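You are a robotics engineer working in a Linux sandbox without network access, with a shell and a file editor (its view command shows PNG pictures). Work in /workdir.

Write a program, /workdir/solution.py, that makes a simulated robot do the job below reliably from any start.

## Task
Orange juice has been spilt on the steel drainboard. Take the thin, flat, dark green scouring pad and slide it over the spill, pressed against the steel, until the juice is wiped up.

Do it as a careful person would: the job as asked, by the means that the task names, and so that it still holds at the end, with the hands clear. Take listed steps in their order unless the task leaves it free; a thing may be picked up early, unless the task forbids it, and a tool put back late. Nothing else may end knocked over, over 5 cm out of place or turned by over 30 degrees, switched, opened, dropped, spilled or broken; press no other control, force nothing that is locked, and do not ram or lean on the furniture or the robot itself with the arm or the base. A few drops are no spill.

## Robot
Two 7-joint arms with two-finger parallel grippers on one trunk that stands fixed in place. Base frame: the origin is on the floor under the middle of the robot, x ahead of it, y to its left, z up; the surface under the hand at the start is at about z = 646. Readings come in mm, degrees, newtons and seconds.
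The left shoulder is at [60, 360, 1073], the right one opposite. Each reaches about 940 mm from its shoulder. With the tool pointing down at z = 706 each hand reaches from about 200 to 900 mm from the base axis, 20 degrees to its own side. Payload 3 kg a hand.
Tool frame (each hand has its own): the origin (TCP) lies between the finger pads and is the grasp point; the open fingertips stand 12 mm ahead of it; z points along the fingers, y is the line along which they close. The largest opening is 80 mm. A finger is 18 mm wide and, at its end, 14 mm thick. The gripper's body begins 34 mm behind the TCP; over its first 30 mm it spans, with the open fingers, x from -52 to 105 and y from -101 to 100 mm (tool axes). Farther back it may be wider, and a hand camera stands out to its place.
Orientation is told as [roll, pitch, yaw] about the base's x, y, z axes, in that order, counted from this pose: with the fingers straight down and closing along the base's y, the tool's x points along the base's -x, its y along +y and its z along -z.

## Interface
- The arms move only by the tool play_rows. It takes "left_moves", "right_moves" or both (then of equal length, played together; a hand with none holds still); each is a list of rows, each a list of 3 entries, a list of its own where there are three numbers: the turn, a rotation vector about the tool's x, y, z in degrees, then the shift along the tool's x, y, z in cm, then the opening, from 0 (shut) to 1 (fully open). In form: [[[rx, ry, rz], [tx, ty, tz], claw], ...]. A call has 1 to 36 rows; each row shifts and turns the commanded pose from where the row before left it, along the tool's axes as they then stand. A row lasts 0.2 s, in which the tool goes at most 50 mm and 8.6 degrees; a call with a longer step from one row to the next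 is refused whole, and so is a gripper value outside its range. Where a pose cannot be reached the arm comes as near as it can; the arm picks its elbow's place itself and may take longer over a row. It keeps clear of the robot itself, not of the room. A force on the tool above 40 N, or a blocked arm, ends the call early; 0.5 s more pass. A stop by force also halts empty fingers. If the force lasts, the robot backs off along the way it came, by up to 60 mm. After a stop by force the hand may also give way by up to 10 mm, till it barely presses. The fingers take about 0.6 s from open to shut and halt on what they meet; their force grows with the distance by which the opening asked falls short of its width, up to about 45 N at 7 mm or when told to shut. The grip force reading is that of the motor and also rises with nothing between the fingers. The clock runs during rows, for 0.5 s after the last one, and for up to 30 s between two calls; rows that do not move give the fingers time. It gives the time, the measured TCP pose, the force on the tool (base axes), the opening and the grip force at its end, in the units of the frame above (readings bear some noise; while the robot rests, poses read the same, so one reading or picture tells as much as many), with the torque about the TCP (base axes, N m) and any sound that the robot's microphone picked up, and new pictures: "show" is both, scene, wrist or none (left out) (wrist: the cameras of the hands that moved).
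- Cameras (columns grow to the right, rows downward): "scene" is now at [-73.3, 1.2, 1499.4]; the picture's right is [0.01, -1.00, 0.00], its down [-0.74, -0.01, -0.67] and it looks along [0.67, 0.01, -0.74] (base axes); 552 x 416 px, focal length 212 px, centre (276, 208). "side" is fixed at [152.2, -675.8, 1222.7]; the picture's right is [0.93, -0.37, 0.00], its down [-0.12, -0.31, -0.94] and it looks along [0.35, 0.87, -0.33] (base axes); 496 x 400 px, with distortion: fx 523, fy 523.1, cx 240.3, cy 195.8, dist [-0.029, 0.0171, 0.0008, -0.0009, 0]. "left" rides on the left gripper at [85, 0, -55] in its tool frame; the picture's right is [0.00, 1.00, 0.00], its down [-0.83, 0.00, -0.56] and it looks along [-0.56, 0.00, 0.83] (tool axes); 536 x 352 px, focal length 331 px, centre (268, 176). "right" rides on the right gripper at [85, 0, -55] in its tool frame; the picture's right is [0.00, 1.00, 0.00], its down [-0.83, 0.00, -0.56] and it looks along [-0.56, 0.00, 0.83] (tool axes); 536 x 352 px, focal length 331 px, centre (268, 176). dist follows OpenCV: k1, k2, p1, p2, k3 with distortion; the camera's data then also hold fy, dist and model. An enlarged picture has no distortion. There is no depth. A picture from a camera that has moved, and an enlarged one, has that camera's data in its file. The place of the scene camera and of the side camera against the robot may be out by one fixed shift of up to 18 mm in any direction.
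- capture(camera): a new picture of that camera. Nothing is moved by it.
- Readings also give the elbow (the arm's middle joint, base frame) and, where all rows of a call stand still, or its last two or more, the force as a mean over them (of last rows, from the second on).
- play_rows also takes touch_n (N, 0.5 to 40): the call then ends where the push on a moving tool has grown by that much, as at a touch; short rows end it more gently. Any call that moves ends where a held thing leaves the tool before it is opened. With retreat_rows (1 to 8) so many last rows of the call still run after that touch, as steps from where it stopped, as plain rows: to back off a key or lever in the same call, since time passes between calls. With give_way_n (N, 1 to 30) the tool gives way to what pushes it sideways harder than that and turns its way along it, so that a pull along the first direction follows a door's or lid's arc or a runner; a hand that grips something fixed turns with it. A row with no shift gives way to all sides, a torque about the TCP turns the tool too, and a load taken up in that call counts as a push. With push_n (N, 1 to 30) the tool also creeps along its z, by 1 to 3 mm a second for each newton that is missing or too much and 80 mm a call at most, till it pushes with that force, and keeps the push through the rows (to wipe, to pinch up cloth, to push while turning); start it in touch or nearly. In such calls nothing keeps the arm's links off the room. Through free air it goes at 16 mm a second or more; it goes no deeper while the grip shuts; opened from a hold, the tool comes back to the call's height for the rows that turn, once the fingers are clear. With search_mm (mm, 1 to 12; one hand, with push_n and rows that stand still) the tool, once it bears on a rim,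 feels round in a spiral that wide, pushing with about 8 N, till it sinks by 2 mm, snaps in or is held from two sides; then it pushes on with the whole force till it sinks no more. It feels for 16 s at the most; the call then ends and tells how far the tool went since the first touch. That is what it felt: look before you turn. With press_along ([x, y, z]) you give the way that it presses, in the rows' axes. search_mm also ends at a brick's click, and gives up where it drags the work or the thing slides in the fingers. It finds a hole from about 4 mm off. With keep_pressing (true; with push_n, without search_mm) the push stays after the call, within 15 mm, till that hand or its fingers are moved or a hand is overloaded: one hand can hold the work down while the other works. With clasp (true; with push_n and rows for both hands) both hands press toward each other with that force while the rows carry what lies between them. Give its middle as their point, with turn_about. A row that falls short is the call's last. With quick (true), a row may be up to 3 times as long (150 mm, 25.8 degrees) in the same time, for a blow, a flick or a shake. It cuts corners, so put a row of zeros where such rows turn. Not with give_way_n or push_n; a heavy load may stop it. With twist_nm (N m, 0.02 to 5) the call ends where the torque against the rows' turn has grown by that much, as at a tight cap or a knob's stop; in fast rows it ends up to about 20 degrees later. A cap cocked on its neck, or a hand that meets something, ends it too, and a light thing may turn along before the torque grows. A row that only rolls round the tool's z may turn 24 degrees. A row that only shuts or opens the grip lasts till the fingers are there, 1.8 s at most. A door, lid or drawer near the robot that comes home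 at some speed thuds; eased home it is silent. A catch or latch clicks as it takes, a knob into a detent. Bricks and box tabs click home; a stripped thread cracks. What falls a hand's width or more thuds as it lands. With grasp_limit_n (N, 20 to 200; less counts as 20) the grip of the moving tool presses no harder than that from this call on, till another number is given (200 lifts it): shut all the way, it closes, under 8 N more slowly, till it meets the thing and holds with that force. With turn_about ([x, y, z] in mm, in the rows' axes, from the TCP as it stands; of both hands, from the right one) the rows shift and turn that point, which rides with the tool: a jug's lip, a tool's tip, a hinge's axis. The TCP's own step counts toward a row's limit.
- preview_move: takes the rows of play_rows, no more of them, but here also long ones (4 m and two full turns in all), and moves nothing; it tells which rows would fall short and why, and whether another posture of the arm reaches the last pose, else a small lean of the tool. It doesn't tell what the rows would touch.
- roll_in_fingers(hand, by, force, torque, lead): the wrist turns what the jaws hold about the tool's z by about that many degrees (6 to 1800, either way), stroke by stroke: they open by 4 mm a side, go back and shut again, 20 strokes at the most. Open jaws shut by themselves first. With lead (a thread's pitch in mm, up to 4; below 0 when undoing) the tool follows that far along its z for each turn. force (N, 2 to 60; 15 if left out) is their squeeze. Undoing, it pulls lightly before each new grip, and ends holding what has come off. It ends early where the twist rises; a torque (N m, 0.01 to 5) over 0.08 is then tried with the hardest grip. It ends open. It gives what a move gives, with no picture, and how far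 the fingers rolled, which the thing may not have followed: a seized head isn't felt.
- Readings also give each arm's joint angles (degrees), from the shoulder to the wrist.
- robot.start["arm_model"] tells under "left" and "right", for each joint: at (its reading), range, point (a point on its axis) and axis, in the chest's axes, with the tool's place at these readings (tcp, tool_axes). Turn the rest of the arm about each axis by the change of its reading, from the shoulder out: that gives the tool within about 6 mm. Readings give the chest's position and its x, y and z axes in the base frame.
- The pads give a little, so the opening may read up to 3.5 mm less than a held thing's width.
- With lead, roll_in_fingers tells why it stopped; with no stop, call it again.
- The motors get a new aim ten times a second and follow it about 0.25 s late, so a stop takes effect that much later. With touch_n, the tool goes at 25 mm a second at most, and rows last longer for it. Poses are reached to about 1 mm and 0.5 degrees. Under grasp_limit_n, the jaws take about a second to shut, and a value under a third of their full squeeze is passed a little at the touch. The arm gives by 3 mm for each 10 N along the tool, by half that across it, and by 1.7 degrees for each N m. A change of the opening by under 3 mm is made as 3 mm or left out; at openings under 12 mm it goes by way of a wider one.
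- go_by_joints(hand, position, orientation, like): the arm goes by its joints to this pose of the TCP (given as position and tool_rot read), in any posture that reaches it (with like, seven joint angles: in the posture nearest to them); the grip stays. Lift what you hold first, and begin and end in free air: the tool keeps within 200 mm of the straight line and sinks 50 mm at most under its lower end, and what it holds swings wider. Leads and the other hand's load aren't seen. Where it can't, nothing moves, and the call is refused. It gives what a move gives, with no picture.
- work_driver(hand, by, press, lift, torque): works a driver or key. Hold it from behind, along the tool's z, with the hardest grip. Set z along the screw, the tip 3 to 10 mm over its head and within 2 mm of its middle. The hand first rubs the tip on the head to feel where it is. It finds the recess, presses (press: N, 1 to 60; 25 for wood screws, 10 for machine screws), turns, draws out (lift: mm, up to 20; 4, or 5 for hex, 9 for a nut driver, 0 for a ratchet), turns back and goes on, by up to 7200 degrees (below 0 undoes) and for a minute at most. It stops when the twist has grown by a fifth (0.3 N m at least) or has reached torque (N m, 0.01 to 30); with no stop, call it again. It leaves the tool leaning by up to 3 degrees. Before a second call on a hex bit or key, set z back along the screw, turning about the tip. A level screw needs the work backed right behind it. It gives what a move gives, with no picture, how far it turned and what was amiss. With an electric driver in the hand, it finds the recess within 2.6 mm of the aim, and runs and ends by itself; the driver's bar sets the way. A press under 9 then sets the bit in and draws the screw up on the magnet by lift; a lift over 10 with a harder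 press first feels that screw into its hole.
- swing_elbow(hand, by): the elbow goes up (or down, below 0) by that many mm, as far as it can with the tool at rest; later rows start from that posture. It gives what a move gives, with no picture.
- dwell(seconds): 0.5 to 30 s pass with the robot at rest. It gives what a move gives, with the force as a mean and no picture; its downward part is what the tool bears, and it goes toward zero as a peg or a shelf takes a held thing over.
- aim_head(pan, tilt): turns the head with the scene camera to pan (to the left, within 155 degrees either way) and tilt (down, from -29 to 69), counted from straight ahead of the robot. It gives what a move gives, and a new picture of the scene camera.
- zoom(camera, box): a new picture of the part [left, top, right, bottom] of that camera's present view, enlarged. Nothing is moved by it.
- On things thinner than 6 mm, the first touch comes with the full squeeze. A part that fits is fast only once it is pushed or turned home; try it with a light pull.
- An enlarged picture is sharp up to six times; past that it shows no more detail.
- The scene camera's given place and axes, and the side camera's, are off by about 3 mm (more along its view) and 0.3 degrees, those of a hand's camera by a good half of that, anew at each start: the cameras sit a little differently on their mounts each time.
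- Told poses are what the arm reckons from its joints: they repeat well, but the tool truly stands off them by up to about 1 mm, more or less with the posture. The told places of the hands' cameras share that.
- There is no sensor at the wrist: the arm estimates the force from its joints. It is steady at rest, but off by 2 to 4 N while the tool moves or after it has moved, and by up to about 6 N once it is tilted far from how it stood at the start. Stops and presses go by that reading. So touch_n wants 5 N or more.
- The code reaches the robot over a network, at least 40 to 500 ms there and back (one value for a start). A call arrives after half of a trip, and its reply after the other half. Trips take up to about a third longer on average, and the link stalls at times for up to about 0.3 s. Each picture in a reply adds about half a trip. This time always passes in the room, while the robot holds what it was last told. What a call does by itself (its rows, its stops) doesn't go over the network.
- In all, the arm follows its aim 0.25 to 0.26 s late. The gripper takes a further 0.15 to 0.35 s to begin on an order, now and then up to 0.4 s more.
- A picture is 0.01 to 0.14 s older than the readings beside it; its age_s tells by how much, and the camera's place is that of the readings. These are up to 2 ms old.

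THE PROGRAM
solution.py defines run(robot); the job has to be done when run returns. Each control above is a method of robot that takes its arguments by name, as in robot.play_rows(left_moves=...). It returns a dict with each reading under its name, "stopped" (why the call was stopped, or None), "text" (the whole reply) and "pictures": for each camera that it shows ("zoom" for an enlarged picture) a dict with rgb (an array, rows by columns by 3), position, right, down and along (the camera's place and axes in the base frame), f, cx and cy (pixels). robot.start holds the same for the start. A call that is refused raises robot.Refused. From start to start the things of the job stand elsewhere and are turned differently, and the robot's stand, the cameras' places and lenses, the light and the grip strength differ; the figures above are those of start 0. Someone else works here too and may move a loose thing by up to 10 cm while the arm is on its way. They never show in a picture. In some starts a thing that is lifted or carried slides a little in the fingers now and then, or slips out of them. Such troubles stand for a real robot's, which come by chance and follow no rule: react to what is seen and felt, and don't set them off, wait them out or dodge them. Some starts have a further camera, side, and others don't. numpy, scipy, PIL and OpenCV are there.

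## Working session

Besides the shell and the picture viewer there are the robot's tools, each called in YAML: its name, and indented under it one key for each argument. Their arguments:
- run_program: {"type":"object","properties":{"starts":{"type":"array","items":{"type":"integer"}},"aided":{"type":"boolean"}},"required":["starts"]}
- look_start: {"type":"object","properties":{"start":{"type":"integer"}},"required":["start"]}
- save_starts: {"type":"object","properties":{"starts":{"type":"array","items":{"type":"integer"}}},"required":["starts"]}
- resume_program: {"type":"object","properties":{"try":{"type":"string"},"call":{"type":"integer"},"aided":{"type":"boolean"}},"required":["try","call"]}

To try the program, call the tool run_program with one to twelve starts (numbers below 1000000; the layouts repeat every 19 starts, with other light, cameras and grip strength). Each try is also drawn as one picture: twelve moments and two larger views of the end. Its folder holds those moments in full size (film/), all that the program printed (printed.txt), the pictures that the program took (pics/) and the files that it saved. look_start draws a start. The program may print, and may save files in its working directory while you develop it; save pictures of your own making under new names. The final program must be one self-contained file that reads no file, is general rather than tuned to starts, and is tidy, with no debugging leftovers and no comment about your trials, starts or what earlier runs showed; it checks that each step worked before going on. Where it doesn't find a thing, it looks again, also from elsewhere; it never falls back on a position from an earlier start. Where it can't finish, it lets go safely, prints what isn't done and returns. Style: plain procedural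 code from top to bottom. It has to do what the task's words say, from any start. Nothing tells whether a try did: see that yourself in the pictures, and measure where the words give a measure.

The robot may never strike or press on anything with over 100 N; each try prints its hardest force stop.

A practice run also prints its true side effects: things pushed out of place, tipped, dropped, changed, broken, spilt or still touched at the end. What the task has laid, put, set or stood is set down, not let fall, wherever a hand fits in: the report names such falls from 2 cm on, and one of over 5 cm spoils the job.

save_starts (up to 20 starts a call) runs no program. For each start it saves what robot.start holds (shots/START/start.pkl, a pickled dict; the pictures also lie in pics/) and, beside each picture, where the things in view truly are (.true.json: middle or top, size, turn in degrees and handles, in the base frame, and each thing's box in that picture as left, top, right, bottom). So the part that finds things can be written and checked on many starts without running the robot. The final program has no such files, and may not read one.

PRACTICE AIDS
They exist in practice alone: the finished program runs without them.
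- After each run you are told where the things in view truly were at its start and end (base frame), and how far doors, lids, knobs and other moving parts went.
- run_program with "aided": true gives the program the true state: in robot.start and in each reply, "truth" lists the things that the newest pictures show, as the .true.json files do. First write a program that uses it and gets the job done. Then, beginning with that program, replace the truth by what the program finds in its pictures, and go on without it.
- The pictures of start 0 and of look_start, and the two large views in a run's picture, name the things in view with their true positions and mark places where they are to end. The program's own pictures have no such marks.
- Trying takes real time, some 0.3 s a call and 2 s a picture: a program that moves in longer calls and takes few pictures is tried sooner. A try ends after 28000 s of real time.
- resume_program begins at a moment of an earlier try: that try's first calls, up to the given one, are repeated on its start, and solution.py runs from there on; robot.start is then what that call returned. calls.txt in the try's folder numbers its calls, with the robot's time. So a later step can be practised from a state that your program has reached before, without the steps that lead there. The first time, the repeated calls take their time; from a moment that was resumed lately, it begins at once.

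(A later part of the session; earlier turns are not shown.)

run_program:
  starts: [0,1,2,3,4,6,7,8,10,11,12,13]
  aided: true

```text
start 0: the program ran to its end; ended at 18 s after 9 calls; force stops 0; side effects: scouring pad was laid on the spill, not wiped over it; picture: runs/009_start0/film.png
truly, at the start (base frame, mm): scouring pad middle [461.0, 25.0, 805.0], turned -95.0 degrees; cup peg middle [542.0, 98.0, 886.0], turned -90.0 degrees; vacuum flask middle [623.0, 110.0, 967.0], turned 153.0 degrees; small bowl middle [599.0, -122.0, 901.0], turned -91.0 degrees; deep plate middle [661.0, -95.0, 941.0], turned -86.0 degrees; heater spout middle [720.0, -317.0, 940.0], turned to 0.0 degrees (shut 0.0, open 16.0); hot water lever middle [732.0, -252.0, 1171.0], turned to 0.0 degrees (shut 0.0, open 80.0); deep plate middle [700.0, -94.0, 943.0], turned -87.0 degrees; flask cap middle [630.0, 53.0, 849.0], turned -90.0 degrees; food tub middle [690.0, 81.0, 898.0], turned -90.0 degrees; water temperature dial middle [737.0, -142.0, 1160.0], turned to -15.0 degrees (shut -55.0, open 55.0); drip tray spout middle [652.0, -209.0, 805.0], turned to -0.0 degrees (shut -30.0, open 30.0); lid middle [776.0, -252.0, 928.0], turned -70.0 degrees; dish rack middle [670.0, -18.0, 903.0], turned -90.0 degrees; washing-up liquid bottle middle [776.0, -252.0, 866.0], turned -70.0 degrees; bottle brush middle [751.0, 142.0, 914.0], turned -22.0 degrees
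truly, at the end (base frame, mm): scouring pad middle [439.0, -59.0, 805.0], turned -93.0 degrees; cup peg middle [542.0, 98.0, 886.0], turned -90.0 degrees; flask cap middle [630.0, 53.0, 849.0], turned -90.0 degrees; top sink drawer middle [514.0, -20.0, 666.0], slid to 0.0 (shut 0.0, open 340.0); small bowl middle [599.0, -122.0, 901.0], turned -91.0 degrees; drip tray middle [660.0, -19.0, 817.0], turned -90.0 degrees; dish rack middle [670.0, -18.0, 903.0], turned -90.0 degrees; vacuum flask middle [623.0, 110.0, 967.0], turned 153.0 degrees; food tub middle [690.0, 81.0, 898.0], turned -90.0 degrees; deep plate middle [661.0, -95.0, 941.0], turned -86.0 degrees; deep plate middle [700.0, -94.0, 943.0], turned -87.0 degrees; drip tray spout middle [652.0, -209.0, 805.0], turned to -0.0 degrees (shut -30.0, open 30.0); bottle brush middle [751.0, 142.0, 914.0], turned -22.0 degrees; right burner knob middle [354.0, 262.0, 625.0], turned to 0.0 degrees (shut 0.0, open 150.0); heater spout middle [720.0, -317.0, 940.0], turned to 0.0 degrees (shut 0.0, open 16.0); hot water lever middle [732.0, -252.0, 1171.0], turned to 0.0 degrees (shut 0.0, open 80.0)
truly, parts that move: heater spout turns from 0 (shut) to 16 (open) degrees: 0 at the start, 0 to 0 on the way, 0 at the end; hot water lever turns from 0 (shut) to 80 (open) degrees: 0 at the start, 0 to 0 on the way, 0 at the end; water temperature dial turns from -55 (shut) to 55 (open) degrees: -15 at the start, -15 to -15 on the way, -15 at the end; drip tray spout turns from -30 (shut) to 30 (open) degrees: -0 at the start, -0 to -0 on the way, -0 at the end; top sink drawer slides from 0 (shut) to 340 (open) mm: 0 at the start, 0 to 0 on the way, 0 at the end; right burner knob turns from 0 (shut) to 150 (open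) degrees: 0 at the start, 0 to 0 on the way, 0 at the end; middle sink drawer slides from 0 (shut) to 340 (open) mm: 0 at the start, 0 to 0 on the way, 0 at the end
go [ 400. -247. 1080.] 1.5 [399.6, -247.4, 1079.8] [-1.8, -2.8, 1.4] ([461.0, 25.0, 805.0], -95.0, 0) 
go [ 400 -420 1080] 3.3 [400.4, -419.8, 1079.6] [-1.1, -1.0, 0.0] ([461.0, 25.0, 805.0], -95.0, 0) 
go [ 360.  132. 1050.] 4.7 [359.8, 131.3, 1050.3] [0.5, -0.1, -0.2] ([461.0, 25.0, 805.0], -95.0, 0) 
go [ 360.   22. 1030.] 6.8 [360.0, 23.1, 1029.6] [0.0, 1.2, -0.7] ([461.0, 25.0, 805.0], -95.0, 0) 
go [ 360.  -58. 1030.] 8.5 [360.2, -58.0, 1029.9] [-0.5, 0.3, 0.3] ([461.0, 25.0, 805.0], -95.0, 0) 
go [410.  25. 920.] 11.0 [409.7, 23.7, 920.1] [-0.7, 0.6, 0.3] ([461.0, 25.0, 805.0], -95.0, 0) 
go [445.  25. 845.] 12.5 [444.8, 25.3, 844.9] [-0.2, 0.3, 1.4] ([446.0, -34.0, 805.0], -94.0, 0) 
go [445.  25. 805.] 16.2 [445.2, 25.2, 821.5] [-0.3, -0.4, 1.6] ([439.0, -59.0, 804.0], -93.0, 0) stopped in row 14 (left hand): the force on the tool changed by as muc
go [445.  25. 842.] 17.6 [444.9, 25.1, 841.7] [0.5, -0.1, -1.1] ([439.0, -59.0, 805.0], -93.0, 0)

start 1: the program ran to its end; ended at 17 s after 9 calls; force stops 0; side effects: scouring pad was laid on the spill, not wiped over it; picture: runs/009_start1/film.png
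truly, at the start (base frame, mm): scouring pad middle [479.0, 140.0, 805.0], turned -66.0 degrees; heater spout middle [770.0, -217.0, 940.0], turned to 0.0 degrees (shut 0.0, open 16.0); lid middle [826.0, -153.0, 928.0], turned -70.0 degrees; cup peg middle [592.0, 198.0, 886.0], turned -90.0 degrees; hot water lever middle [782.0, -152.0, 1171.0], turned to 0.0 degrees (shut 0.0, open 80.0); vacuum flask middle [673.0, 209.0, 967.0], turned 153.0 degrees; heater gas cock middle [885.0, -250.0, 980.0], turned to 90.0 degrees (shut 0.0, open 90.0); small bowl middle [649.0, -22.0, 901.0], turned -91.0 degrees; washing-up liquid bottle middle [826.0, -153.0, 866.0], turned -70.0 degrees; drip tray spout middle [702.0, -110.0, 805.0], turned to -0.0 degrees (shut -30.0, open 30.0); deep plate middle [711.0, 5.0, 941.0], turned -86.0 degrees; deep plate middle [750.0, 6.0, 943.0], turned -87.0 degrees; water temperature dial middle [787.0, -42.0, 1160.0], turned to -15.0 degrees (shut -55.0, open 55.0); flask cap middle [680.0, 153.0, 849.0], turned -90.0 degrees; food tub middle [740.0, 181.0, 898.0], turned -90.0 degrees; dish rack middle [720.0, 82.0, 903.0], turned -90.0 degrees
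truly, at the end (base frame, mm): scouring pad middle [479.0, 140.0, 805.0], turned -66.0 degrees; cup peg middle [592.0, 198.0, 886.0], turned -90.0 degrees; flask cap middle [680.0, 153.0, 849.0], turned -90.0 degrees; top sink drawer middle [564.0, 80.0, 666.0], slid to 0.0 (shut 0.0, open 340.0); small bowl middle [649.0, -22.0, 901.0], turned -91.0 degrees; drip tray middle [710.0, 80.0, 817.0], turned -90.0 degrees; dish rack middle [720.0, 82.0, 903.0], turned -90.0 degrees; vacuum flask middle [673.0, 209.0, 967.0], turned 153.0 degrees; food tub middle [740.0, 181.0, 898.0], turned -90.0 degrees; deep plate middle [711.0, 5.0, 941.0], turned -86.0 degrees; deep plate middle [750.0, 6.0, 943.0], turned -87.0 degrees; right burner knob middle [404.0, 361.0, 625.0], turned to 0.0 degrees (shut 0.0, open 150.0); bottle brush middle [801.0, 242.0, 914.0], turned -22.0 degrees; drip tray spout middle [702.0, -110.0, 805.0], turned to -0.0 degrees (shut -30.0, open 30.0); middle sink drawer middle [555.0, 80.0, 448.0], slid to 0.0 (shut 0.0, open 340.0); heater spout middle [770.0, -217.0, 940.0], turned to 0.0 degrees (shut 0.0, open 16.0)
truly, parts that move: heater spout turns from 0 (shut) to 16 (open) degrees: 0 at the start, 0 to 0 on the way, 0 at the end; hot water lever turns from 0 (shut) to 80 (open) degrees: 0 at the start, 0 to 0 on the way, 0 at the end; heater gas cock turns from 0 (shut) to 90 (open) degrees: 90 at the start, 90 to 90 on the way, 90 at the end; drip tray spout turns from -30 (shut) to 30 (open) degrees: -0 at the start, -0 to -0 on the way, -0 at the end; water temperature dial turns from -55 (shut) to 55 (open) degrees: -15 at the start, -15 to -15 on the way, -15 at the end; top sink drawer slides from 0 (shut) to 340 (open) mm: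 0 at the start, 0 to 0 on the way, 0 at the end; right burner knob turns from 0 (shut) to 150 (open) degrees: 0 at the start, 0 to 0 on the way, 0 at the end; middle sink drawer slides from 0 (shut) to 340 (open) mm: 0 at the start, 0 to 0 on the way, 0 at the end
go [ 400. -239. 1080.] 2.1 [400.3, -239.4, 1078.6] [1.7, 1.1, -1.0] ([479.0, 140.0, 805.0], -66.0, 0) 
go [ 400 -420 1080] 4.0 [399.2, -419.3, 1080.8] [-0.2, 1.0, -0.5] ([479.0, 140.0, 805.0], -66.0, 0) 
go [ 410.  232. 1050.] 5.2 [409.9, 232.1, 1049.7] [2.5, 0.9, 0.5] ([479.0, 140.0, 805.0], -66.0, 0) 
go [ 410.  122. 1030.] 6.7 [410.1, 121.1, 1030.1] [-0.7, 1.3, -0.6] ([479.0, 140.0, 805.0], -66.0, 0) 
go [ 410.   42. 1030.] 8.1 [410.9, 41.8, 1030.3] [1.9, -0.8, 2.4] ([479.0, 140.0, 805.0], -66.0, 0) 
go [444. 140. 920.] 9.9 [443.8, 140.1, 919.3] [0.9, 0.3, -0.2] ([479.0, 140.0, 805.0], -66.0, 0) 
go [479. 140. 845.] 11.5 [478.6, 139.8, 845.3] [1.5, 2.1, 0.2] ([479.0, 140.0, 805.0], -66.0, 0) 
go [479. 140. 805.] 15.4 [478.5, 139.8, 821.3] [1.5, 2.7, 0.4] ([479.0, 140.0, 804.0], -66.0, 0) stopped in row 14 (left hand): the force on the tool changed by as muc
go [478. 140. 841.] 16.9 [478.8, 139.8, 841.2] [0.0, 3.0, 1.4] ([479.0, 140.0, 804.0], -66.0, 0)

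start 2: the program ran to its end; ended at 18 s after 9 calls; force stops 0; side effects: scouring pad was laid on the spill, not wiped over it; picture: runs/009_start2/film.png
truly, at the start (base frame, mm): scouring pad middle [428.0, 105.0, 805.0], turned 76.0 degrees; vacuum flask middle [623.0, 159.0, 967.0], turned 153.0 degrees; cup peg middle [542.0, 148.0, 886.0], turned -90.0 degrees; hot water lever middle [732.0, -202.0, 1171.0], turned to 0.0 degrees (shut 0.0, open 80.0); water temperature dial middle [737.0, -92.0, 1160.0], turned to -15.0 degrees (shut -55.0, open 55.0); food tub middle [690.0, 131.0, 898.0], turned -90.0 degrees; heater spout middle [720.0, -267.0, 940.0], turned to 0.0 degrees (shut 0.0, open 16.0); deep plate middle [661.0, -45.0, 941.0], turned -86.0 degrees; small bowl middle [599.0, -72.0, 901.0], turned -91.0 degrees; deep plate middle [700.0, -44.0, 943.0], turned -87.0 degrees; flask cap middle [630.0, 103.0, 849.0], turned -90.0 degrees; lid middle [776.0, -203.0, 928.0], turned -70.0 degrees; bottle brush middle [751.0, 192.0, 914.0], turned -22.0 degrees; dish rack middle [670.0, 32.0, 903.0], turned -90.0 degrees; drip tray spout middle [652.0, -160.0, 805.0], turned to -0.0 degrees (shut -30.0, open 30.0); washing-up liquid bottle middle [776.0, -203.0, 866.0], turned -70.0 degrees
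truly, at the end (base frame, mm): scouring pad middle [424.0, 40.0, 805.0], turned 77.0 degrees; cup peg middle [542.0, 148.0, 886.0], turned -90.0 degrees; flask cap middle [630.0, 103.0, 849.0], turned -90.0 degrees; top sink drawer middle [514.0, 30.0, 666.0], slid to 0.0 (shut 0.0, open 340.0); drip tray middle [660.0, 30.0, 817.0], turned -90.0 degrees; small bowl middle [599.0, -72.0, 901.0], turned -91.0 degrees; vacuum flask middle [623.0, 159.0, 967.0], turned 153.0 degrees; dish rack middle [670.0, 32.0, 903.0], turned -90.0 degrees; food tub middle [690.0, 131.0, 898.0], turned -90.0 degrees; deep plate middle [661.0, -45.0, 941.0], turned -86.0 degrees; right burner knob middle [354.0, 311.0, 625.0], turned to 0.0 degrees (shut 0.0, open 150.0); deep plate middle [700.0, -44.0, 943.0], turned -87.0 degrees; bottle brush middle [751.0, 192.0, 914.0], turned -22.0 degrees; drip tray spout middle [652.0, -160.0, 805.0], turned to -0.0 degrees (shut -30.0, open 30.0); heater spout middle [720.0, -267.0, 940.0], turned to 0.0 degrees (shut 0.0, open 16.0); middle sink drawer middle [505.0, 30.0, 448.0], slid to 0.0 (shut 0.0, open 340.0)
truly, parts that move: hot water lever turns from 0 (shut) to 80 (open) degrees: 0 at the start, 0 to 0 on the way, 0 at the end; water temperature dial turns from -55 (shut) to 55 (open) degrees: -15 at the start, -15 to -15 on the way, -15 at the end; heater spout turns from 0 (shut) to 16 (open) degrees: 0 at the start, 0 to 0 on the way, 0 at the end; drip tray spout turns from -30 (shut) to 30 (open) degrees: -0 at the start, -0 to -0 on the way, -0 at the end; right burner knob turns from 0 (shut) to 150 (open) degrees: 0 at the start, 0 to 0 on the way, 0 at the end; top sink drawer slides from 0 (shut) to 340 (open) mm: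 0 at the start, 0 to 0 on the way, 0 at the end; middle sink drawer slides from 0 (shut) to 340 (open) mm: 0 at the start, 0 to 0 on the way, 0 at the end
go [ 400. -185. 1080.] 2.3 [400.3, -184.3, 1079.7] [-0.9, 0.6, -2.3] ([428.0, 105.0, 805.0], 76.0, 0) 
go [ 400 -420 1080] 4.2 [399.9, -420.1, 1079.5] [0.4, 2.3, -1.9] ([428.0, 105.0, 805.0], 76.0, 0) 
go [ 360.  214. 1050.] 6.0 [359.6, 214.6, 1049.6] [0.1, -0.6, -0.3] ([428.0, 105.0, 805.0], 76.0, 0) 
go [ 360.   72. 1030.] 8.1 [360.6, 72.9, 1030.7] [-0.9, -0.2, 0.2] ([428.0, 105.0, 805.0], 76.0, 0) 
go [ 360.   -8. 1030.] 9.4 [359.3, -8.2, 1030.4] [-0.4, 0.7, 0.6] ([428.0, 105.0, 805.0], 76.0, 0) 
go [393. 105. 920.] 11.8 [392.2, 103.9, 919.4] [-0.7, 0.1, -0.6] ([428.0, 105.0, 805.0], 76.0, 0) 
go [428. 105. 845.] 13.0 [427.8, 105.1, 844.4] [-0.8, -0.3, 1.2] ([425.0, 48.0, 805.0], 77.0, 0) 
go [428. 105. 805.] 16.5 [428.4, 104.3, 821.2] [0.0, -0.7, 1.2] ([424.0, 40.0, 804.0], 77.0, 0) stopped in row 14 (left hand): the force on the tool changed by as muc
go [428. 104. 841.] 17.5 [428.9, 104.9, 841.0] [0.1, 0.2, -0.5] ([424.0, 40.0, 805.0], 77.0, 0)

start 3: the program ran to its end; ended at 17 s after 9 calls; force stops 0; side effects: scouring pad was laid on the spill, not wiped over it; picture: runs/009_start3/film.png
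truly, at the start (base frame, mm): scouring pad middle [465.0, 69.0, 805.0], turned -88.0 degrees; vacuum flask middle [623.0, 159.0, 967.0], turned 153.0 degrees; cup peg middle [542.0, 148.0, 886.0], turned -90.0 degrees; food tub middle [690.0, 131.0, 898.0], turned -90.0 degrees; small bowl middle [599.0, -72.0, 901.0], turned -91.0 degrees; hot water lever middle [732.0, -202.0, 1171.0], turned to 0.0 degrees (shut 0.0, open 80.0); flask cap middle [630.0, 103.0, 849.0], turned -90.0 degrees; heater spout middle [720.0, -267.0, 940.0], turned to 0.0 degrees (shut 0.0, open 16.0); deep plate middle [661.0, -45.0, 941.0], turned -86.0 degrees; bottle brush middle [751.0, 192.0, 914.0], turned -22.0 degrees; dish rack middle [670.0, 32.0, 903.0], turned -90.0 degrees; water temperature dial middle [737.0, -92.0, 1160.0], turned to -15.0 degrees (shut -55.0, open 55.0); deep plate middle [700.0, -44.0, 943.0], turned -87.0 degrees; drip tray spout middle [652.0, -160.0, 805.0], turned to -0.0 degrees (shut -30.0, open 30.0); lid middle [776.0, -203.0, 928.0], turned -70.0 degrees; spray bottle middle [850.0, 206.0, 988.0], turned -90.0 degrees
truly, at the end (base frame, mm): scouring pad middle [414.0, 4.0, 805.0], turned -94.0 degrees; cup peg middle [542.0, 148.0, 886.0], turned -90.0 degrees; flask cap middle [630.0, 103.0, 849.0], turned -90.0 degrees; top sink drawer middle [514.0, 30.0, 666.0], slid to 0.0 (shut 0.0, open 340.0); small bowl middle [599.0, -72.0, 901.0], turned -91.0 degrees; drip tray middle [660.0, 30.0, 817.0], turned -90.0 degrees; dish rack middle [670.0, 32.0, 903.0], turned -90.0 degrees; vacuum flask middle [623.0, 159.0, 967.0], turned 153.0 degrees; deep plate middle [661.0, -45.0, 941.0], turned -86.0 degrees; food tub middle [690.0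, 131.0, 898.0], turned -90.0 degrees; deep plate middle [700.0, -44.0, 943.0], turned -87.0 degrees; drip tray spout middle [652.0, -160.0, 805.0], turned to -0.0 degrees (shut -30.0, open 30.0); bottle brush middle [751.0, 192.0, 914.0], turned -22.0 degrees; right burner knob middle [354.0, 311.0, 625.0], turned to 0.0 degrees (shut 0.0, open 150.0); heater spout middle [720.0, -267.0, 940.0], turned to 0.0 degrees (shut 0.0, open 16.0); middle sink drawer middle [505.0, 30.0, 448.0], slid to 0.0 (shut 0.0, open 340.0)
truly, parts that move: hot water lever turns from 0 (shut) to 80 (open) degrees: 0 at the start, 0 to 0 on the way, 0 at the end; heater spout turns from 0 (shut) to 16 (open) degrees: 0 at the start, 0 to 0 on the way, 0 at the end; water temperature dial turns from -55 (shut) to 55 (open) degrees: -15 at the start, -15 to -15 on the way, -15 at the end; drip tray spout turns from -30 (shut) to 30 (open) degrees: -0 at the start, -0 to -0 on the way, -0 at the end; water stop valve turns from 0 (shut) to 90 (open) degrees: 90 at the start, 90 to 90 on the way, 90 at the end; right burner knob turns from 0 (shut) to 150 (open) degrees: 0 at the start, 0 to 0 on the way, 0 at the end; cold water lever turns from 0 (shut) to 80 (open) degrees: 0 at the start, 0 to 0 on the way, 0 at the end; top sink drawer slides from 0 (shut) to 340 (open) mm: 0 at the start, 0 to 0 on the way, 0 at the end
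go [ 400. -222. 1080.] 1.2 [399.9, -221.9, 1079.3] [1.5, 0.9, 0.5] ([465.0, 69.0, 805.0], -88.0, 0) 
go [ 400 -420 1080] 2.9 [399.5, -420.1, 1080.5] [0.7, 3.1, -0.7] ([465.0, 69.0, 805.0], -88.0, 0) 
go [ 360.  212. 1050.] 4.8 [360.1, 212.1, 1050.1] [-0.4, -0.4, -2.4] ([465.0, 69.0, 805.0], -88.0, 0) 
go [ 360.   72. 1030.] 7.0 [360.1, 71.9, 1029.9] [0.9, 0.4, -1.7] ([465.0, 69.0, 805.0], -88.0, 0) 
go [ 360.   -8. 1030.] 8.3 [359.8, -8.2, 1030.6] [-1.1, 0.3, -0.8] ([465.0, 69.0, 805.0], -88.0, 0) 
go [410.  69. 920.] 10.6 [410.0, 68.2, 920.0] [1.4, 1.0, 0.2] ([465.0, 69.0, 805.0], -88.0, 0) 
go [445.  69. 845.] 12.0 [444.3, 69.2, 844.1] [0.4, 0.4, -2.8] ([436.0, 33.0, 805.0], -91.0, 0) 
go [445.  69. 805.] 15.5 [444.4, 69.2, 820.8] [0.3, 0.6, -1.4] ([414.0, 4.0, 804.0], -94.0, 0) stopped in row 14 (left hand): the force on the tool changed by as muc
go [444.  69. 841.] 16.7 [444.5, 69.4, 840.9] [-0.2, -0.6, -3.0] ([414.0, 4.0, 805.0], -94.0, 0)

start 4: the program ran to its end; ended at 17 s after 9 calls; force stops 0; side effects: scouring pad was laid on the spill, not wiped over it; picture: runs/009_start4/film.png
truly, at the start (base frame, mm): scouring pad middle [468.0, 71.0, 805.0], turned -180.0 degrees; small bowl middle [649.0, -72.0, 901.0], turned -91.0 degrees; vacuum flask middle [673.0, 160.0, 967.0], turned 153.0 degrees; cup peg middle [592.0, 148.0, 886.0], turned -90.0 degrees; deep plate middle [711.0, -45.0, 941.0], turned -86.0 degrees; deep plate middle [750.0, -44.0, 943.0], turned -87.0 degrees; heater spout middle [770.0, -267.0, 940.0], turned to 0.0 degrees (shut 0.0, open 16.0); drip tray spout middle [702.0, -159.0, 805.0], turned to -0.0 degrees (shut -30.0, open 30.0); water temperature dial middle [787.0, -92.0, 1160.0], turned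 to -15.0 degrees (shut -55.0, open 55.0); food tub middle [740.0, 131.0, 898.0], turned -90.0 degrees; flask cap middle [680.0, 103.0, 849.0], turned -90.0 degrees; dish rack middle [720.0, 32.0, 903.0], turned -90.0 degrees; drip tray middle [710.0, 31.0, 817.0], turned -90.0 degrees; bottle brush middle [801.0, 192.0, 914.0], turned -22.0 degrees; washing-up liquid bottle middle [826.0, -202.0, 866.0], turned -70.0 degrees; spray trigger middle [900.0, 251.0, 1056.0], turned to -0.0 degrees (shut 0.0, open 24.0)
truly, at the end (base frame, mm): scouring pad middle [468.0, 71.0, 804.0], turned -180.0 degrees; cup peg middle [592.0, 148.0, 886.0], turned -90.0 degrees; top sink drawer middle [564.0, 30.0, 666.0], slid to 0.0 (shut 0.0, open 340.0); flask cap middle [680.0, 103.0, 849.0], turned -90.0 degrees; small bowl middle [649.0, -72.0, 901.0], turned -91.0 degrees; drip tray middle [710.0, 31.0, 817.0], turned -90.0 degrees; dish rack middle [720.0, 32.0, 903.0], turned -90.0 degrees; vacuum flask middle [673.0, 160.0, 967.0], turned 153.0 degrees; deep plate middle [711.0, -45.0, 941.0], turned -86.0 degrees; food tub middle [740.0, 131.0, 898.0], turned -90.0 degrees; deep plate middle [750.0, -44.0, 943.0], turned -87.0 degrees; right burner knob middle [404.0, 312.0, 625.0], turned to 0.0 degrees (shut 0.0, open 150.0); drip tray spout middle [702.0, -159.0, 805.0], turned to -0.0 degrees (shut -30.0, open 30.0); bottle brush middle [801.0, 192.0, 914.0], turned -22.0 degrees; middle sink drawer middle [555.0, 30.0, 448.0], slid to 0.0 (shut 0.0, open 340.0); heater spout middle [770.0, -267.0, 940.0], turned to 0.0 degrees (shut 0.0, open 16.0)
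truly, parts that move: heater spout turns from 0 (shut) to 16 (open) degrees: 0 at the start, 0 to 0 on the way, 0 at the end; drip tray spout turns from -30 (shut) to 30 (open) degrees: -0 at the start, -0 to -0 on the way, -0 at the end; water temperature dial turns from -55 (shut) to 55 (open) degrees: -15 at the start, -15 to -15 on the way, -15 at the end; spray trigger turns from 0 (shut) to 24 (open) degrees: -0 at the start, -0 to -0 on the way, -0 at the end; right burner knob turns from 0 (shut) to 150 (open) degrees: 0 at the start, 0 to 0 on the way, 0 at the end; top sink drawer slides from 0 (shut) to 340 (open) mm: 0 at the start, 0 to 0 on the way, 0 at the end; middle sink drawer slides from 0 (shut) to 340 (open) mm: 0 at the start, 0 to 0 on the way, 0 at the end
go [ 400. -158. 1080.] 1.3 [399.4, -157.9, 1079.4] [1.6, -1.7, 1.5] ([468.0, 71.0, 805.0], -180.0, 0) 
go [ 400 -420 1080] 3.4 [400.0, -419.4, 1080.2] [0.4, 0.1, 1.7] ([468.0, 71.0, 805.0], -180.0, 0) 
go [ 410.  236. 1050.] 4.8 [410.2, 236.1, 1049.4] [-1.4, 0.3, -1.7] ([468.0, 71.0, 805.0], -180.0, 0) 
go [ 410.   72. 1030.] 6.8 [409.5, 72.2, 1030.7] [-1.5, -0.6, -0.8] ([468.0, 71.0, 805.0], -180.0, 0) 
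go [ 410.   -8. 1030.] 8.3 [409.4, -7.9, 1029.6] [-1.3, 0.1, 0.1] ([468.0, 71.0, 805.0], -180.0, 0) 
go [433.  71. 920.] 10.0 [434.0, 70.0, 920.0] [-1.8, -1.1, 0.7] ([468.0, 71.0, 805.0], -180.0, 0) 
go [468.  71. 845.] 11.5 [467.7, 70.9, 844.7] [-1.9, -0.4, -0.8] ([468.0, 71.0, 805.0], -180.0, 0) 
go [468.  71. 805.] 15.4 [468.0, 71.3, 819.7] [-0.5, 0.6, 0.2] ([468.0, 71.0, 804.0], -180.0, 0) stopped in row 15 (left hand): the force on the tool changed by as muc
go [468.  71. 840.] 16.8 [468.0, 71.3, 840.7] [-2.9, 0.0, -0.5] ([468.0, 71.0, 804.0], -180.0, 0)

start 6: the program ran to its end; ended at 20 s after 9 calls; force stops 0; side effects: scouring pad was laid on the spill, not wiped over it; picture: runs/009_start6/film.png
truly, at the start (base frame, mm): scouring pad middle [522.0, 100.0, 805.0], turned 176.0 degrees; cup peg middle [642.0, 148.0, 886.0], turned -90.0 degrees; vacuum flask middle [723.0, 160.0, 967.0], turned 153.0 degrees; small bowl middle [699.0, -72.0, 901.0], turned -91.0 degrees; deep plate middle [761.0, -45.0, 941.0], turned -86.0 degrees; deep plate middle [800.0, -44.0, 943.0], turned -87.0 degrees; water temperature dial middle [837.0, -92.0, 1160.0], turned to -15.0 degrees (shut -55.0, open 55.0); food tub middle [790.0, 131.0, 898.0], turned -90.0 degrees; flask cap middle [730.0, 103.0, 849.0], turned -90.0 degrees; heater spout middle [820.0, -267.0, 940.0], turned to 0.0 degrees (shut 0.0, open 16.0); drip tray spout middle [752.0, -159.0, 805.0], turned to -0.0 degrees (shut -30.0, open 30.0); dish rack middle [770.0, 32.0, 903.0], turned -90.0 degrees; bottle brush middle [851.0, 192.0, 914.0], turned -22.0 degrees; drip tray middle [760.0, 31.0, 817.0], turned -90.0 degrees; frying pan middle [562.0, 576.0, 791.0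], turned -170.0 degrees; washing-up liquid bottle middle [876.0, -202.0, 866.0], turned -70.0 degrees
truly, at the end (base frame, mm): scouring pad middle [522.0, 100.0, 805.0], turned 176.0 degrees; cup peg middle [642.0, 148.0, 886.0], turned -90.0 degrees; flask cap middle [730.0, 103.0, 849.0], turned -90.0 degrees; top sink drawer middle [614.0, 30.0, 666.0], slid to 0.0 (shut 0.0, open 340.0); drip tray middle [760.0, 31.0, 817.0], turned -90.0 degrees; small bowl middle [699.0, -72.0, 901.0], turned -91.0 degrees; vacuum flask middle [723.0, 160.0, 967.0], turned 153.0 degrees; dish rack middle [770.0, 32.0, 903.0], turned -90.0 degrees; food tub middle [790.0, 131.0, 898.0], turned -90.0 degrees; deep plate middle [761.0, -45.0, 941.0], turned -86.0 degrees; right burner knob middle [454.0, 312.0, 625.0], turned to 0.0 degrees (shut 0.0, open 150.0); deep plate middle [800.0, -44.0, 943.0], turned -87.0 degrees; bottle brush middle [851.0, 192.0, 914.0], turned -22.0 degrees; middle sink drawer middle [605.0, 30.0, 448.0], slid to 0.0 (shut 0.0, open 340.0)
truly, parts that move: water temperature dial turns from -55 (shut) to 55 (open) degrees: -15 at the start, -15 to -15 on the way, -15 at the end; heater spout turns from 0 (shut) to 16 (open) degrees: 0 at the start, 0 to 0 on the way, 0 at the end; drip tray spout turns from -30 (shut) to 30 (open) degrees: -0 at the start, -0 to -0 on the way, -0 at the end; right burner knob turns from 0 (shut) to 150 (open) degrees: 0 at the start, 0 to 0 on the way, 0 at the end; top sink drawer slides from 0 (shut) to 340 (open) mm: 0 at the start, 0 to 0 on the way, 0 at the end; middle sink drawer slides from 0 (shut) to 340 (open) mm: 0 at the start, 0 to 0 on the way, 0 at the end
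go [ 400. -142. 1080.] 1.5 [399.4, -142.5, 1080.0] [0.6, 0.0, -1.3] ([522.0, 100.0, 805.0], 176.0, 0) 
go [ 400 -420 1080] 3.7 [399.9, -419.5, 1080.0] [-0.7, 2.0, -2.5] ([522.0, 100.0, 805.0], 176.0, 0) 
go [ 460.  281. 1050.] 5.0 [459.6, 280.9, 1050.1] [1.2, -0.3, -0.1] ([522.0, 100.0, 805.0], 176.0, 0) 
go [ 460.   72. 1030.] 7.8 [461.1, 73.7, 1029.6] [0.6, -0.2, 0.4] ([522.0, 100.0, 805.0], 176.0, 0) 
go [ 460.   -8. 1030.] 9.5 [459.8, -9.1, 1030.4] [0.5, 0.7, 0.0] ([522.0, 100.0, 805.0], 176.0, 0) 
go [487. 100. 920.] 12.3 [486.6, 99.7, 919.1] [0.0, 0.2, 0.7] ([522.0, 100.0, 805.0], 176.0, 0) 
go [522. 100. 845.] 13.9 [521.7, 99.7, 845.1] [0.1, 0.2, 0.2] ([522.0, 100.0, 805.0], 176.0, 0) 
go [522. 100. 805.] 17.9 [521.6, 99.8, 821.1] [1.2, -0.2, 1.9] ([522.0, 100.0, 804.0], 176.0, 0) stopped in row 15 (left hand): the force on the tool changed by as muc
go [522. 100. 841.] 19.5 [521.6, 99.9, 841.2] [0.0, -0.7, -0.6] ([522.0, 100.0, 805.0], 176.0, 0)

start 7: the program ran to its end; ended at 20 s after 9 calls; force stops 0; side effects: scouring pad was laid on the spill, not wiped over it; picture: runs/009_start7/film.png
truly, at the start (base frame, mm): scouring pad middle [437.0, 89.0, 805.0], turned -128.0 degrees; vacuum flask middle [623.0, 159.0, 967.0], turned 153.0 degrees; cup peg middle [542.0, 148.0, 886.0], turned -90.0 degrees; heater spout middle [720.0, -267.0, 940.0], turned to 0.0 degrees (shut 0.0, open 16.0); small bowl middle [599.0, -72.0, 901.0], turned -91.0 degrees; deep plate middle [661.0, -45.0, 941.0], turned -86.0 degrees; food tub middle [690.0, 131.0, 898.0], turned -90.0 degrees; lid middle [776.0, -203.0, 928.0], turned -70.0 degrees; deep plate middle [700.0, -44.0, 943.0], turned -87.0 degrees; flask cap middle [630.0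, 103.0, 849.0], turned -90.0 degrees; bottle brush middle [751.0, 192.0, 914.0], turned -22.0 degrees; drip tray spout middle [652.0, -160.0, 805.0], turned to -0.0 degrees (shut -30.0, open 30.0); washing-up liquid bottle middle [776.0, -203.0, 866.0], turned -70.0 degrees; dish rack middle [670.0, 32.0, 903.0], turned -90.0 degrees; drip tray middle [660.0, 30.0, 817.0], turned -90.0 degrees; spray bottle middle [850.0, 206.0, 988.0], turned -90.0 degrees
truly, at the end (base frame, mm): scouring pad middle [433.0, 30.0, 804.0], turned -127.0 degrees; cup peg middle [542.0, 148.0, 886.0], turned -90.0 degrees; flask cap middle [630.0, 103.0, 849.0], turned -90.0 degrees; top sink drawer middle [514.0, 30.0, 666.0], slid to 0.0 (shut 0.0, open 340.0); drip tray middle [660.0, 30.0, 817.0], turned -90.0 degrees; small bowl middle [599.0, -72.0, 901.0], turned -91.0 degrees; dish rack middle [670.0, 32.0, 903.0], turned -90.0 degrees; vacuum flask middle [623.0, 159.0, 967.0], turned 153.0 degrees; food tub middle [690.0, 131.0, 898.0], turned -90.0 degrees; deep plate middle [661.0, -45.0, 941.0], turned -86.0 degrees; deep plate middle [700.0, -44.0, 943.0], turned -87.0 degrees; right burner knob middle [354.0, 311.0, 625.0], turned to 0.0 degrees (shut 0.0, open 150.0); bottle brush middle [751.0, 192.0, 914.0], turned -22.0 degrees; drip tray spout middle [652.0, -160.0, 805.0], turned to -0.0 degrees (shut -30.0, open 30.0); heater spout middle [720.0, -267.0, 940.0], turned to 0.0 degrees (shut 0.0, open 16.0); middle sink drawer middle [505.0, 30.0, 448.0], slid to 0.0 (shut 0.0, open 340.0)
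truly, parts that move: heater spout turns from 0 (shut) to 16 (open) degrees: 0 at the start, 0 to 0 on the way, 0 at the end; drip tray spout turns from -30 (shut) to 30 (open) degrees: -0 at the start, -0 to -0 on the way, -0 at the end; top sink drawer slides from 0 (shut) to 340 (open) mm: 0 at the start, 0 to 0 on the way, 0 at the end; right burner knob turns from 0 (shut) to 150 (open) degrees: 0 at the start, 0 to 0 on the way, 0 at the end; cold water lever turns from 0 (shut) to 80 (open) degrees: 0 at the start, 0 to 0 on the way, 0 at the end; middle sink drawer slides from 0 (shut) to 340 (open) mm: 0 at the start, 0 to 0 on the way, 0 at the end
go [ 400. -221. 1080.] 1.7 [399.6, -220.7, 1079.8] [0.9, 1.8, -0.4] ([437.0, 89.0, 805.0], -128.0, 0) 
go [ 400 -420 1080] 3.5 [400.4, -419.6, 1079.9] [0.2, 1.7, -1.4] ([437.0, 89.0, 805.0], -128.0, 0) 
go [ 360.  248. 1050.] 5.9 [359.7, 247.6, 1050.0] [1.7, -2.0, 1.1] ([437.0, 89.0, 805.0], -128.0, 0) 
go [ 360.   72. 1030.] 8.5 [360.4, 73.1, 1030.1] [2.3, 0.9, 1.0] ([437.0, 89.0, 805.0], -128.0, 0) 
go [ 360.   -8. 1030.] 10.1 [360.7, -8.5, 1030.2] [2.7, 0.4, 1.6] ([437.0, 89.0, 805.0], -128.0, 0) 
go [402.  89. 920.] 12.6 [401.7, 88.1, 919.8] [2.0, 0.0, 0.7] ([437.0, 89.0, 805.0], -128.0, 0) 
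go [437.  89. 845.] 14.3 [437.1, 88.9, 845.5] [3.7, 0.3, 0.0] ([433.0, 33.0, 805.0], -128.0, 0) 
go [437.  89. 805.] 18.7 [436.7, 88.6, 819.5] [3.7, -1.4, 0.6] ([433.0, 30.0, 804.0], -127.0, 0) stopped in row 17 (left hand): the force on the tool changed by as muc
go [437.  89. 840.] 20.1 [436.4, 88.9, 838.6] [3.7, -1.8, 0.3] ([433.0, 30.0, 804.0], -127.0, 0)

start 8: the program ran to its end; ended at 19 s after 9 calls; force stops 0; side effects: scouring pad was laid on the spill, not wiped over it; picture: runs/009_start8/film.png
truly, at the start (base frame, mm): scouring pad middle [567.0, 130.0, 805.0], turned -108.0 degrees; vacuum flask middle [723.0, 209.0, 967.0], turned 153.0 degrees; cup peg middle [642.0, 198.0, 886.0], turned -90.0 degrees; food tub middle [790.0, 181.0, 898.0], turned -90.0 degrees; heater spout middle [820.0, -217.0, 940.0], turned to 0.0 degrees (shut 0.0, open 16.0); flask cap middle [730.0, 153.0, 849.0], turned -90.0 degrees; small bowl middle [699.0, -22.0, 901.0], turned -91.0 degrees; bottle brush middle [851.0, 242.0, 914.0], turned -22.0 degrees; hot water lever middle [832.0, -152.0, 1171.0], turned to 0.0 degrees (shut 0.0, open 80.0); dish rack middle [770.0, 82.0, 903.0], turned -90.0 degrees; deep plate middle [761.0, 5.0, 941.0], turned -86.0 degrees; drip tray spout middle [752.0, -110.0, 805.0], turned to -0.0 degrees (shut -30.0, open 30.0); lid middle [876.0, -153.0, 928.0], turned -70.0 degrees; deep plate middle [800.0, 6.0, 943.0], turned -87.0 degrees; drip tray middle [760.0, 80.0, 817.0], turned -90.0 degrees; water temperature dial middle [837.0, -42.0, 1160.0], turned to -15.0 degrees (shut -55.0, open 55.0)
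truly, at the end (base frame, mm): scouring pad middle [567.0, 130.0, 804.0], turned -108.0 degrees; cup peg middle [642.0, 198.0, 886.0], turned -90.0 degrees; flask cap middle [730.0, 153.0, 849.0], turned -90.0 degrees; top sink drawer middle [614.0, 80.0, 666.0], slid to 0.0 (shut 0.0, open 340.0); drip tray middle [760.0, 80.0, 817.0], turned -90.0 degrees; small bowl middle [699.0, -22.0, 901.0], turned -91.0 degrees; dish rack middle [770.0, 82.0, 903.0], turned -90.0 degrees; vacuum flask middle [723.0, 209.0, 967.0], turned 153.0 degrees; food tub middle [790.0, 181.0, 898.0], turned -90.0 degrees; deep plate middle [761.0, 5.0, 941.0], turned -86.0 degrees; deep plate middle [800.0, 6.0, 943.0], turned -87.0 degrees; bottle brush middle [851.0, 242.0, 914.0], turned -22.0 degrees; drip tray spout middle [752.0, -110.0, 805.0], turned to -0.0 degrees (shut -30.0, open 30.0); right burner knob middle [454.0, 361.0, 625.0], turned to 0.0 degrees (shut 0.0, open 150.0); middle sink drawer middle [605.0, 80.0, 448.0], slid to 0.0 (shut 0.0, open 340.0); washing-up liquid bottle middle [876.0, -153.0, 866.0], turned -70.0 degrees
truly, parts that move: heater spout turns from 0 (shut) to 16 (open) degrees: 0 at the start, 0 to 0 on the way, 0 at the end; hot water lever turns from 0 (shut) to 80 (open) degrees: 0 at the start, 0 to 0 on the way, 0 at the end; drip tray spout turns from -30 (shut) to 30 (open) degrees: -0 at the start, -0 to -0 on the way, -0 at the end; water temperature dial turns from -55 (shut) to 55 (open) degrees: -15 at the start, -15 to -15 on the way, -15 at the end; top sink drawer slides from 0 (shut) to 340 (open) mm: 0 at the start, 0 to 0 on the way, 0 at the end; right burner knob turns from 0 (shut) to 150 (open) degrees: 0 at the start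, 0 to 0 on the way, 0 at the end; middle sink drawer slides from 0 (shut) to 340 (open) mm: 0 at the start, 0 to 0 on the way, 0 at the end
go [ 400. -224. 1080.] 1.9 [399.6, -224.5, 1079.4] [0.2, -1.3, -0.1] ([567.0, 130.0, 805.0], -108.0, 0) 
go [ 400 -420 1080] 4.0 [400.0, -419.9, 1079.7] [-0.2, -1.6, 1.1] ([567.0, 130.0, 805.0], -108.0, 0) 
go [ 460.  304. 1050.] 5.9 [459.8, 304.0, 1049.0] [-0.6, -1.6, -0.5] ([567.0, 130.0, 805.0], -108.0, 0) 
go [ 460.  122. 1030.] 8.0 [460.3, 121.9, 1030.6] [-0.2, -2.1, 1.3] ([567.0, 130.0, 805.0], -108.0, 0) 
go [ 460.   42. 1030.] 9.5 [460.7, 42.3, 1030.6] [-0.5, -0.6, 0.2] ([567.0, 130.0, 805.0], -108.0, 0) 
go [510. 130. 920.] 11.5 [509.0, 129.5, 919.9] [0.1, 0.0, 1.1] ([567.0, 130.0, 805.0], -108.0, 0) 
go [545. 130. 845.] 13.2 [546.2, 130.6, 844.8] [-2.1, 0.0, 2.2] ([567.0, 130.0, 805.0], -108.0, 0) 
go [545. 130. 805.] 17.4 [544.6, 130.8, 819.9] [-0.3, -0.7, 2.2] ([567.0, 130.0, 804.0], -108.0, 0) stopped in row 15 (left hand): the force on the tool changed by as muc
go [545. 131. 840.] 18.9 [544.6, 131.1, 839.7] [0.2, -1.7, 0.6] ([567.0, 130.0, 804.0], -108.0, 0)

start 10: the program ran to its end; ended at 18 s after 9 calls; force stops 0; side effects: scouring pad was laid on the spill, not wiped over it; picture: runs/009_start10/film.png
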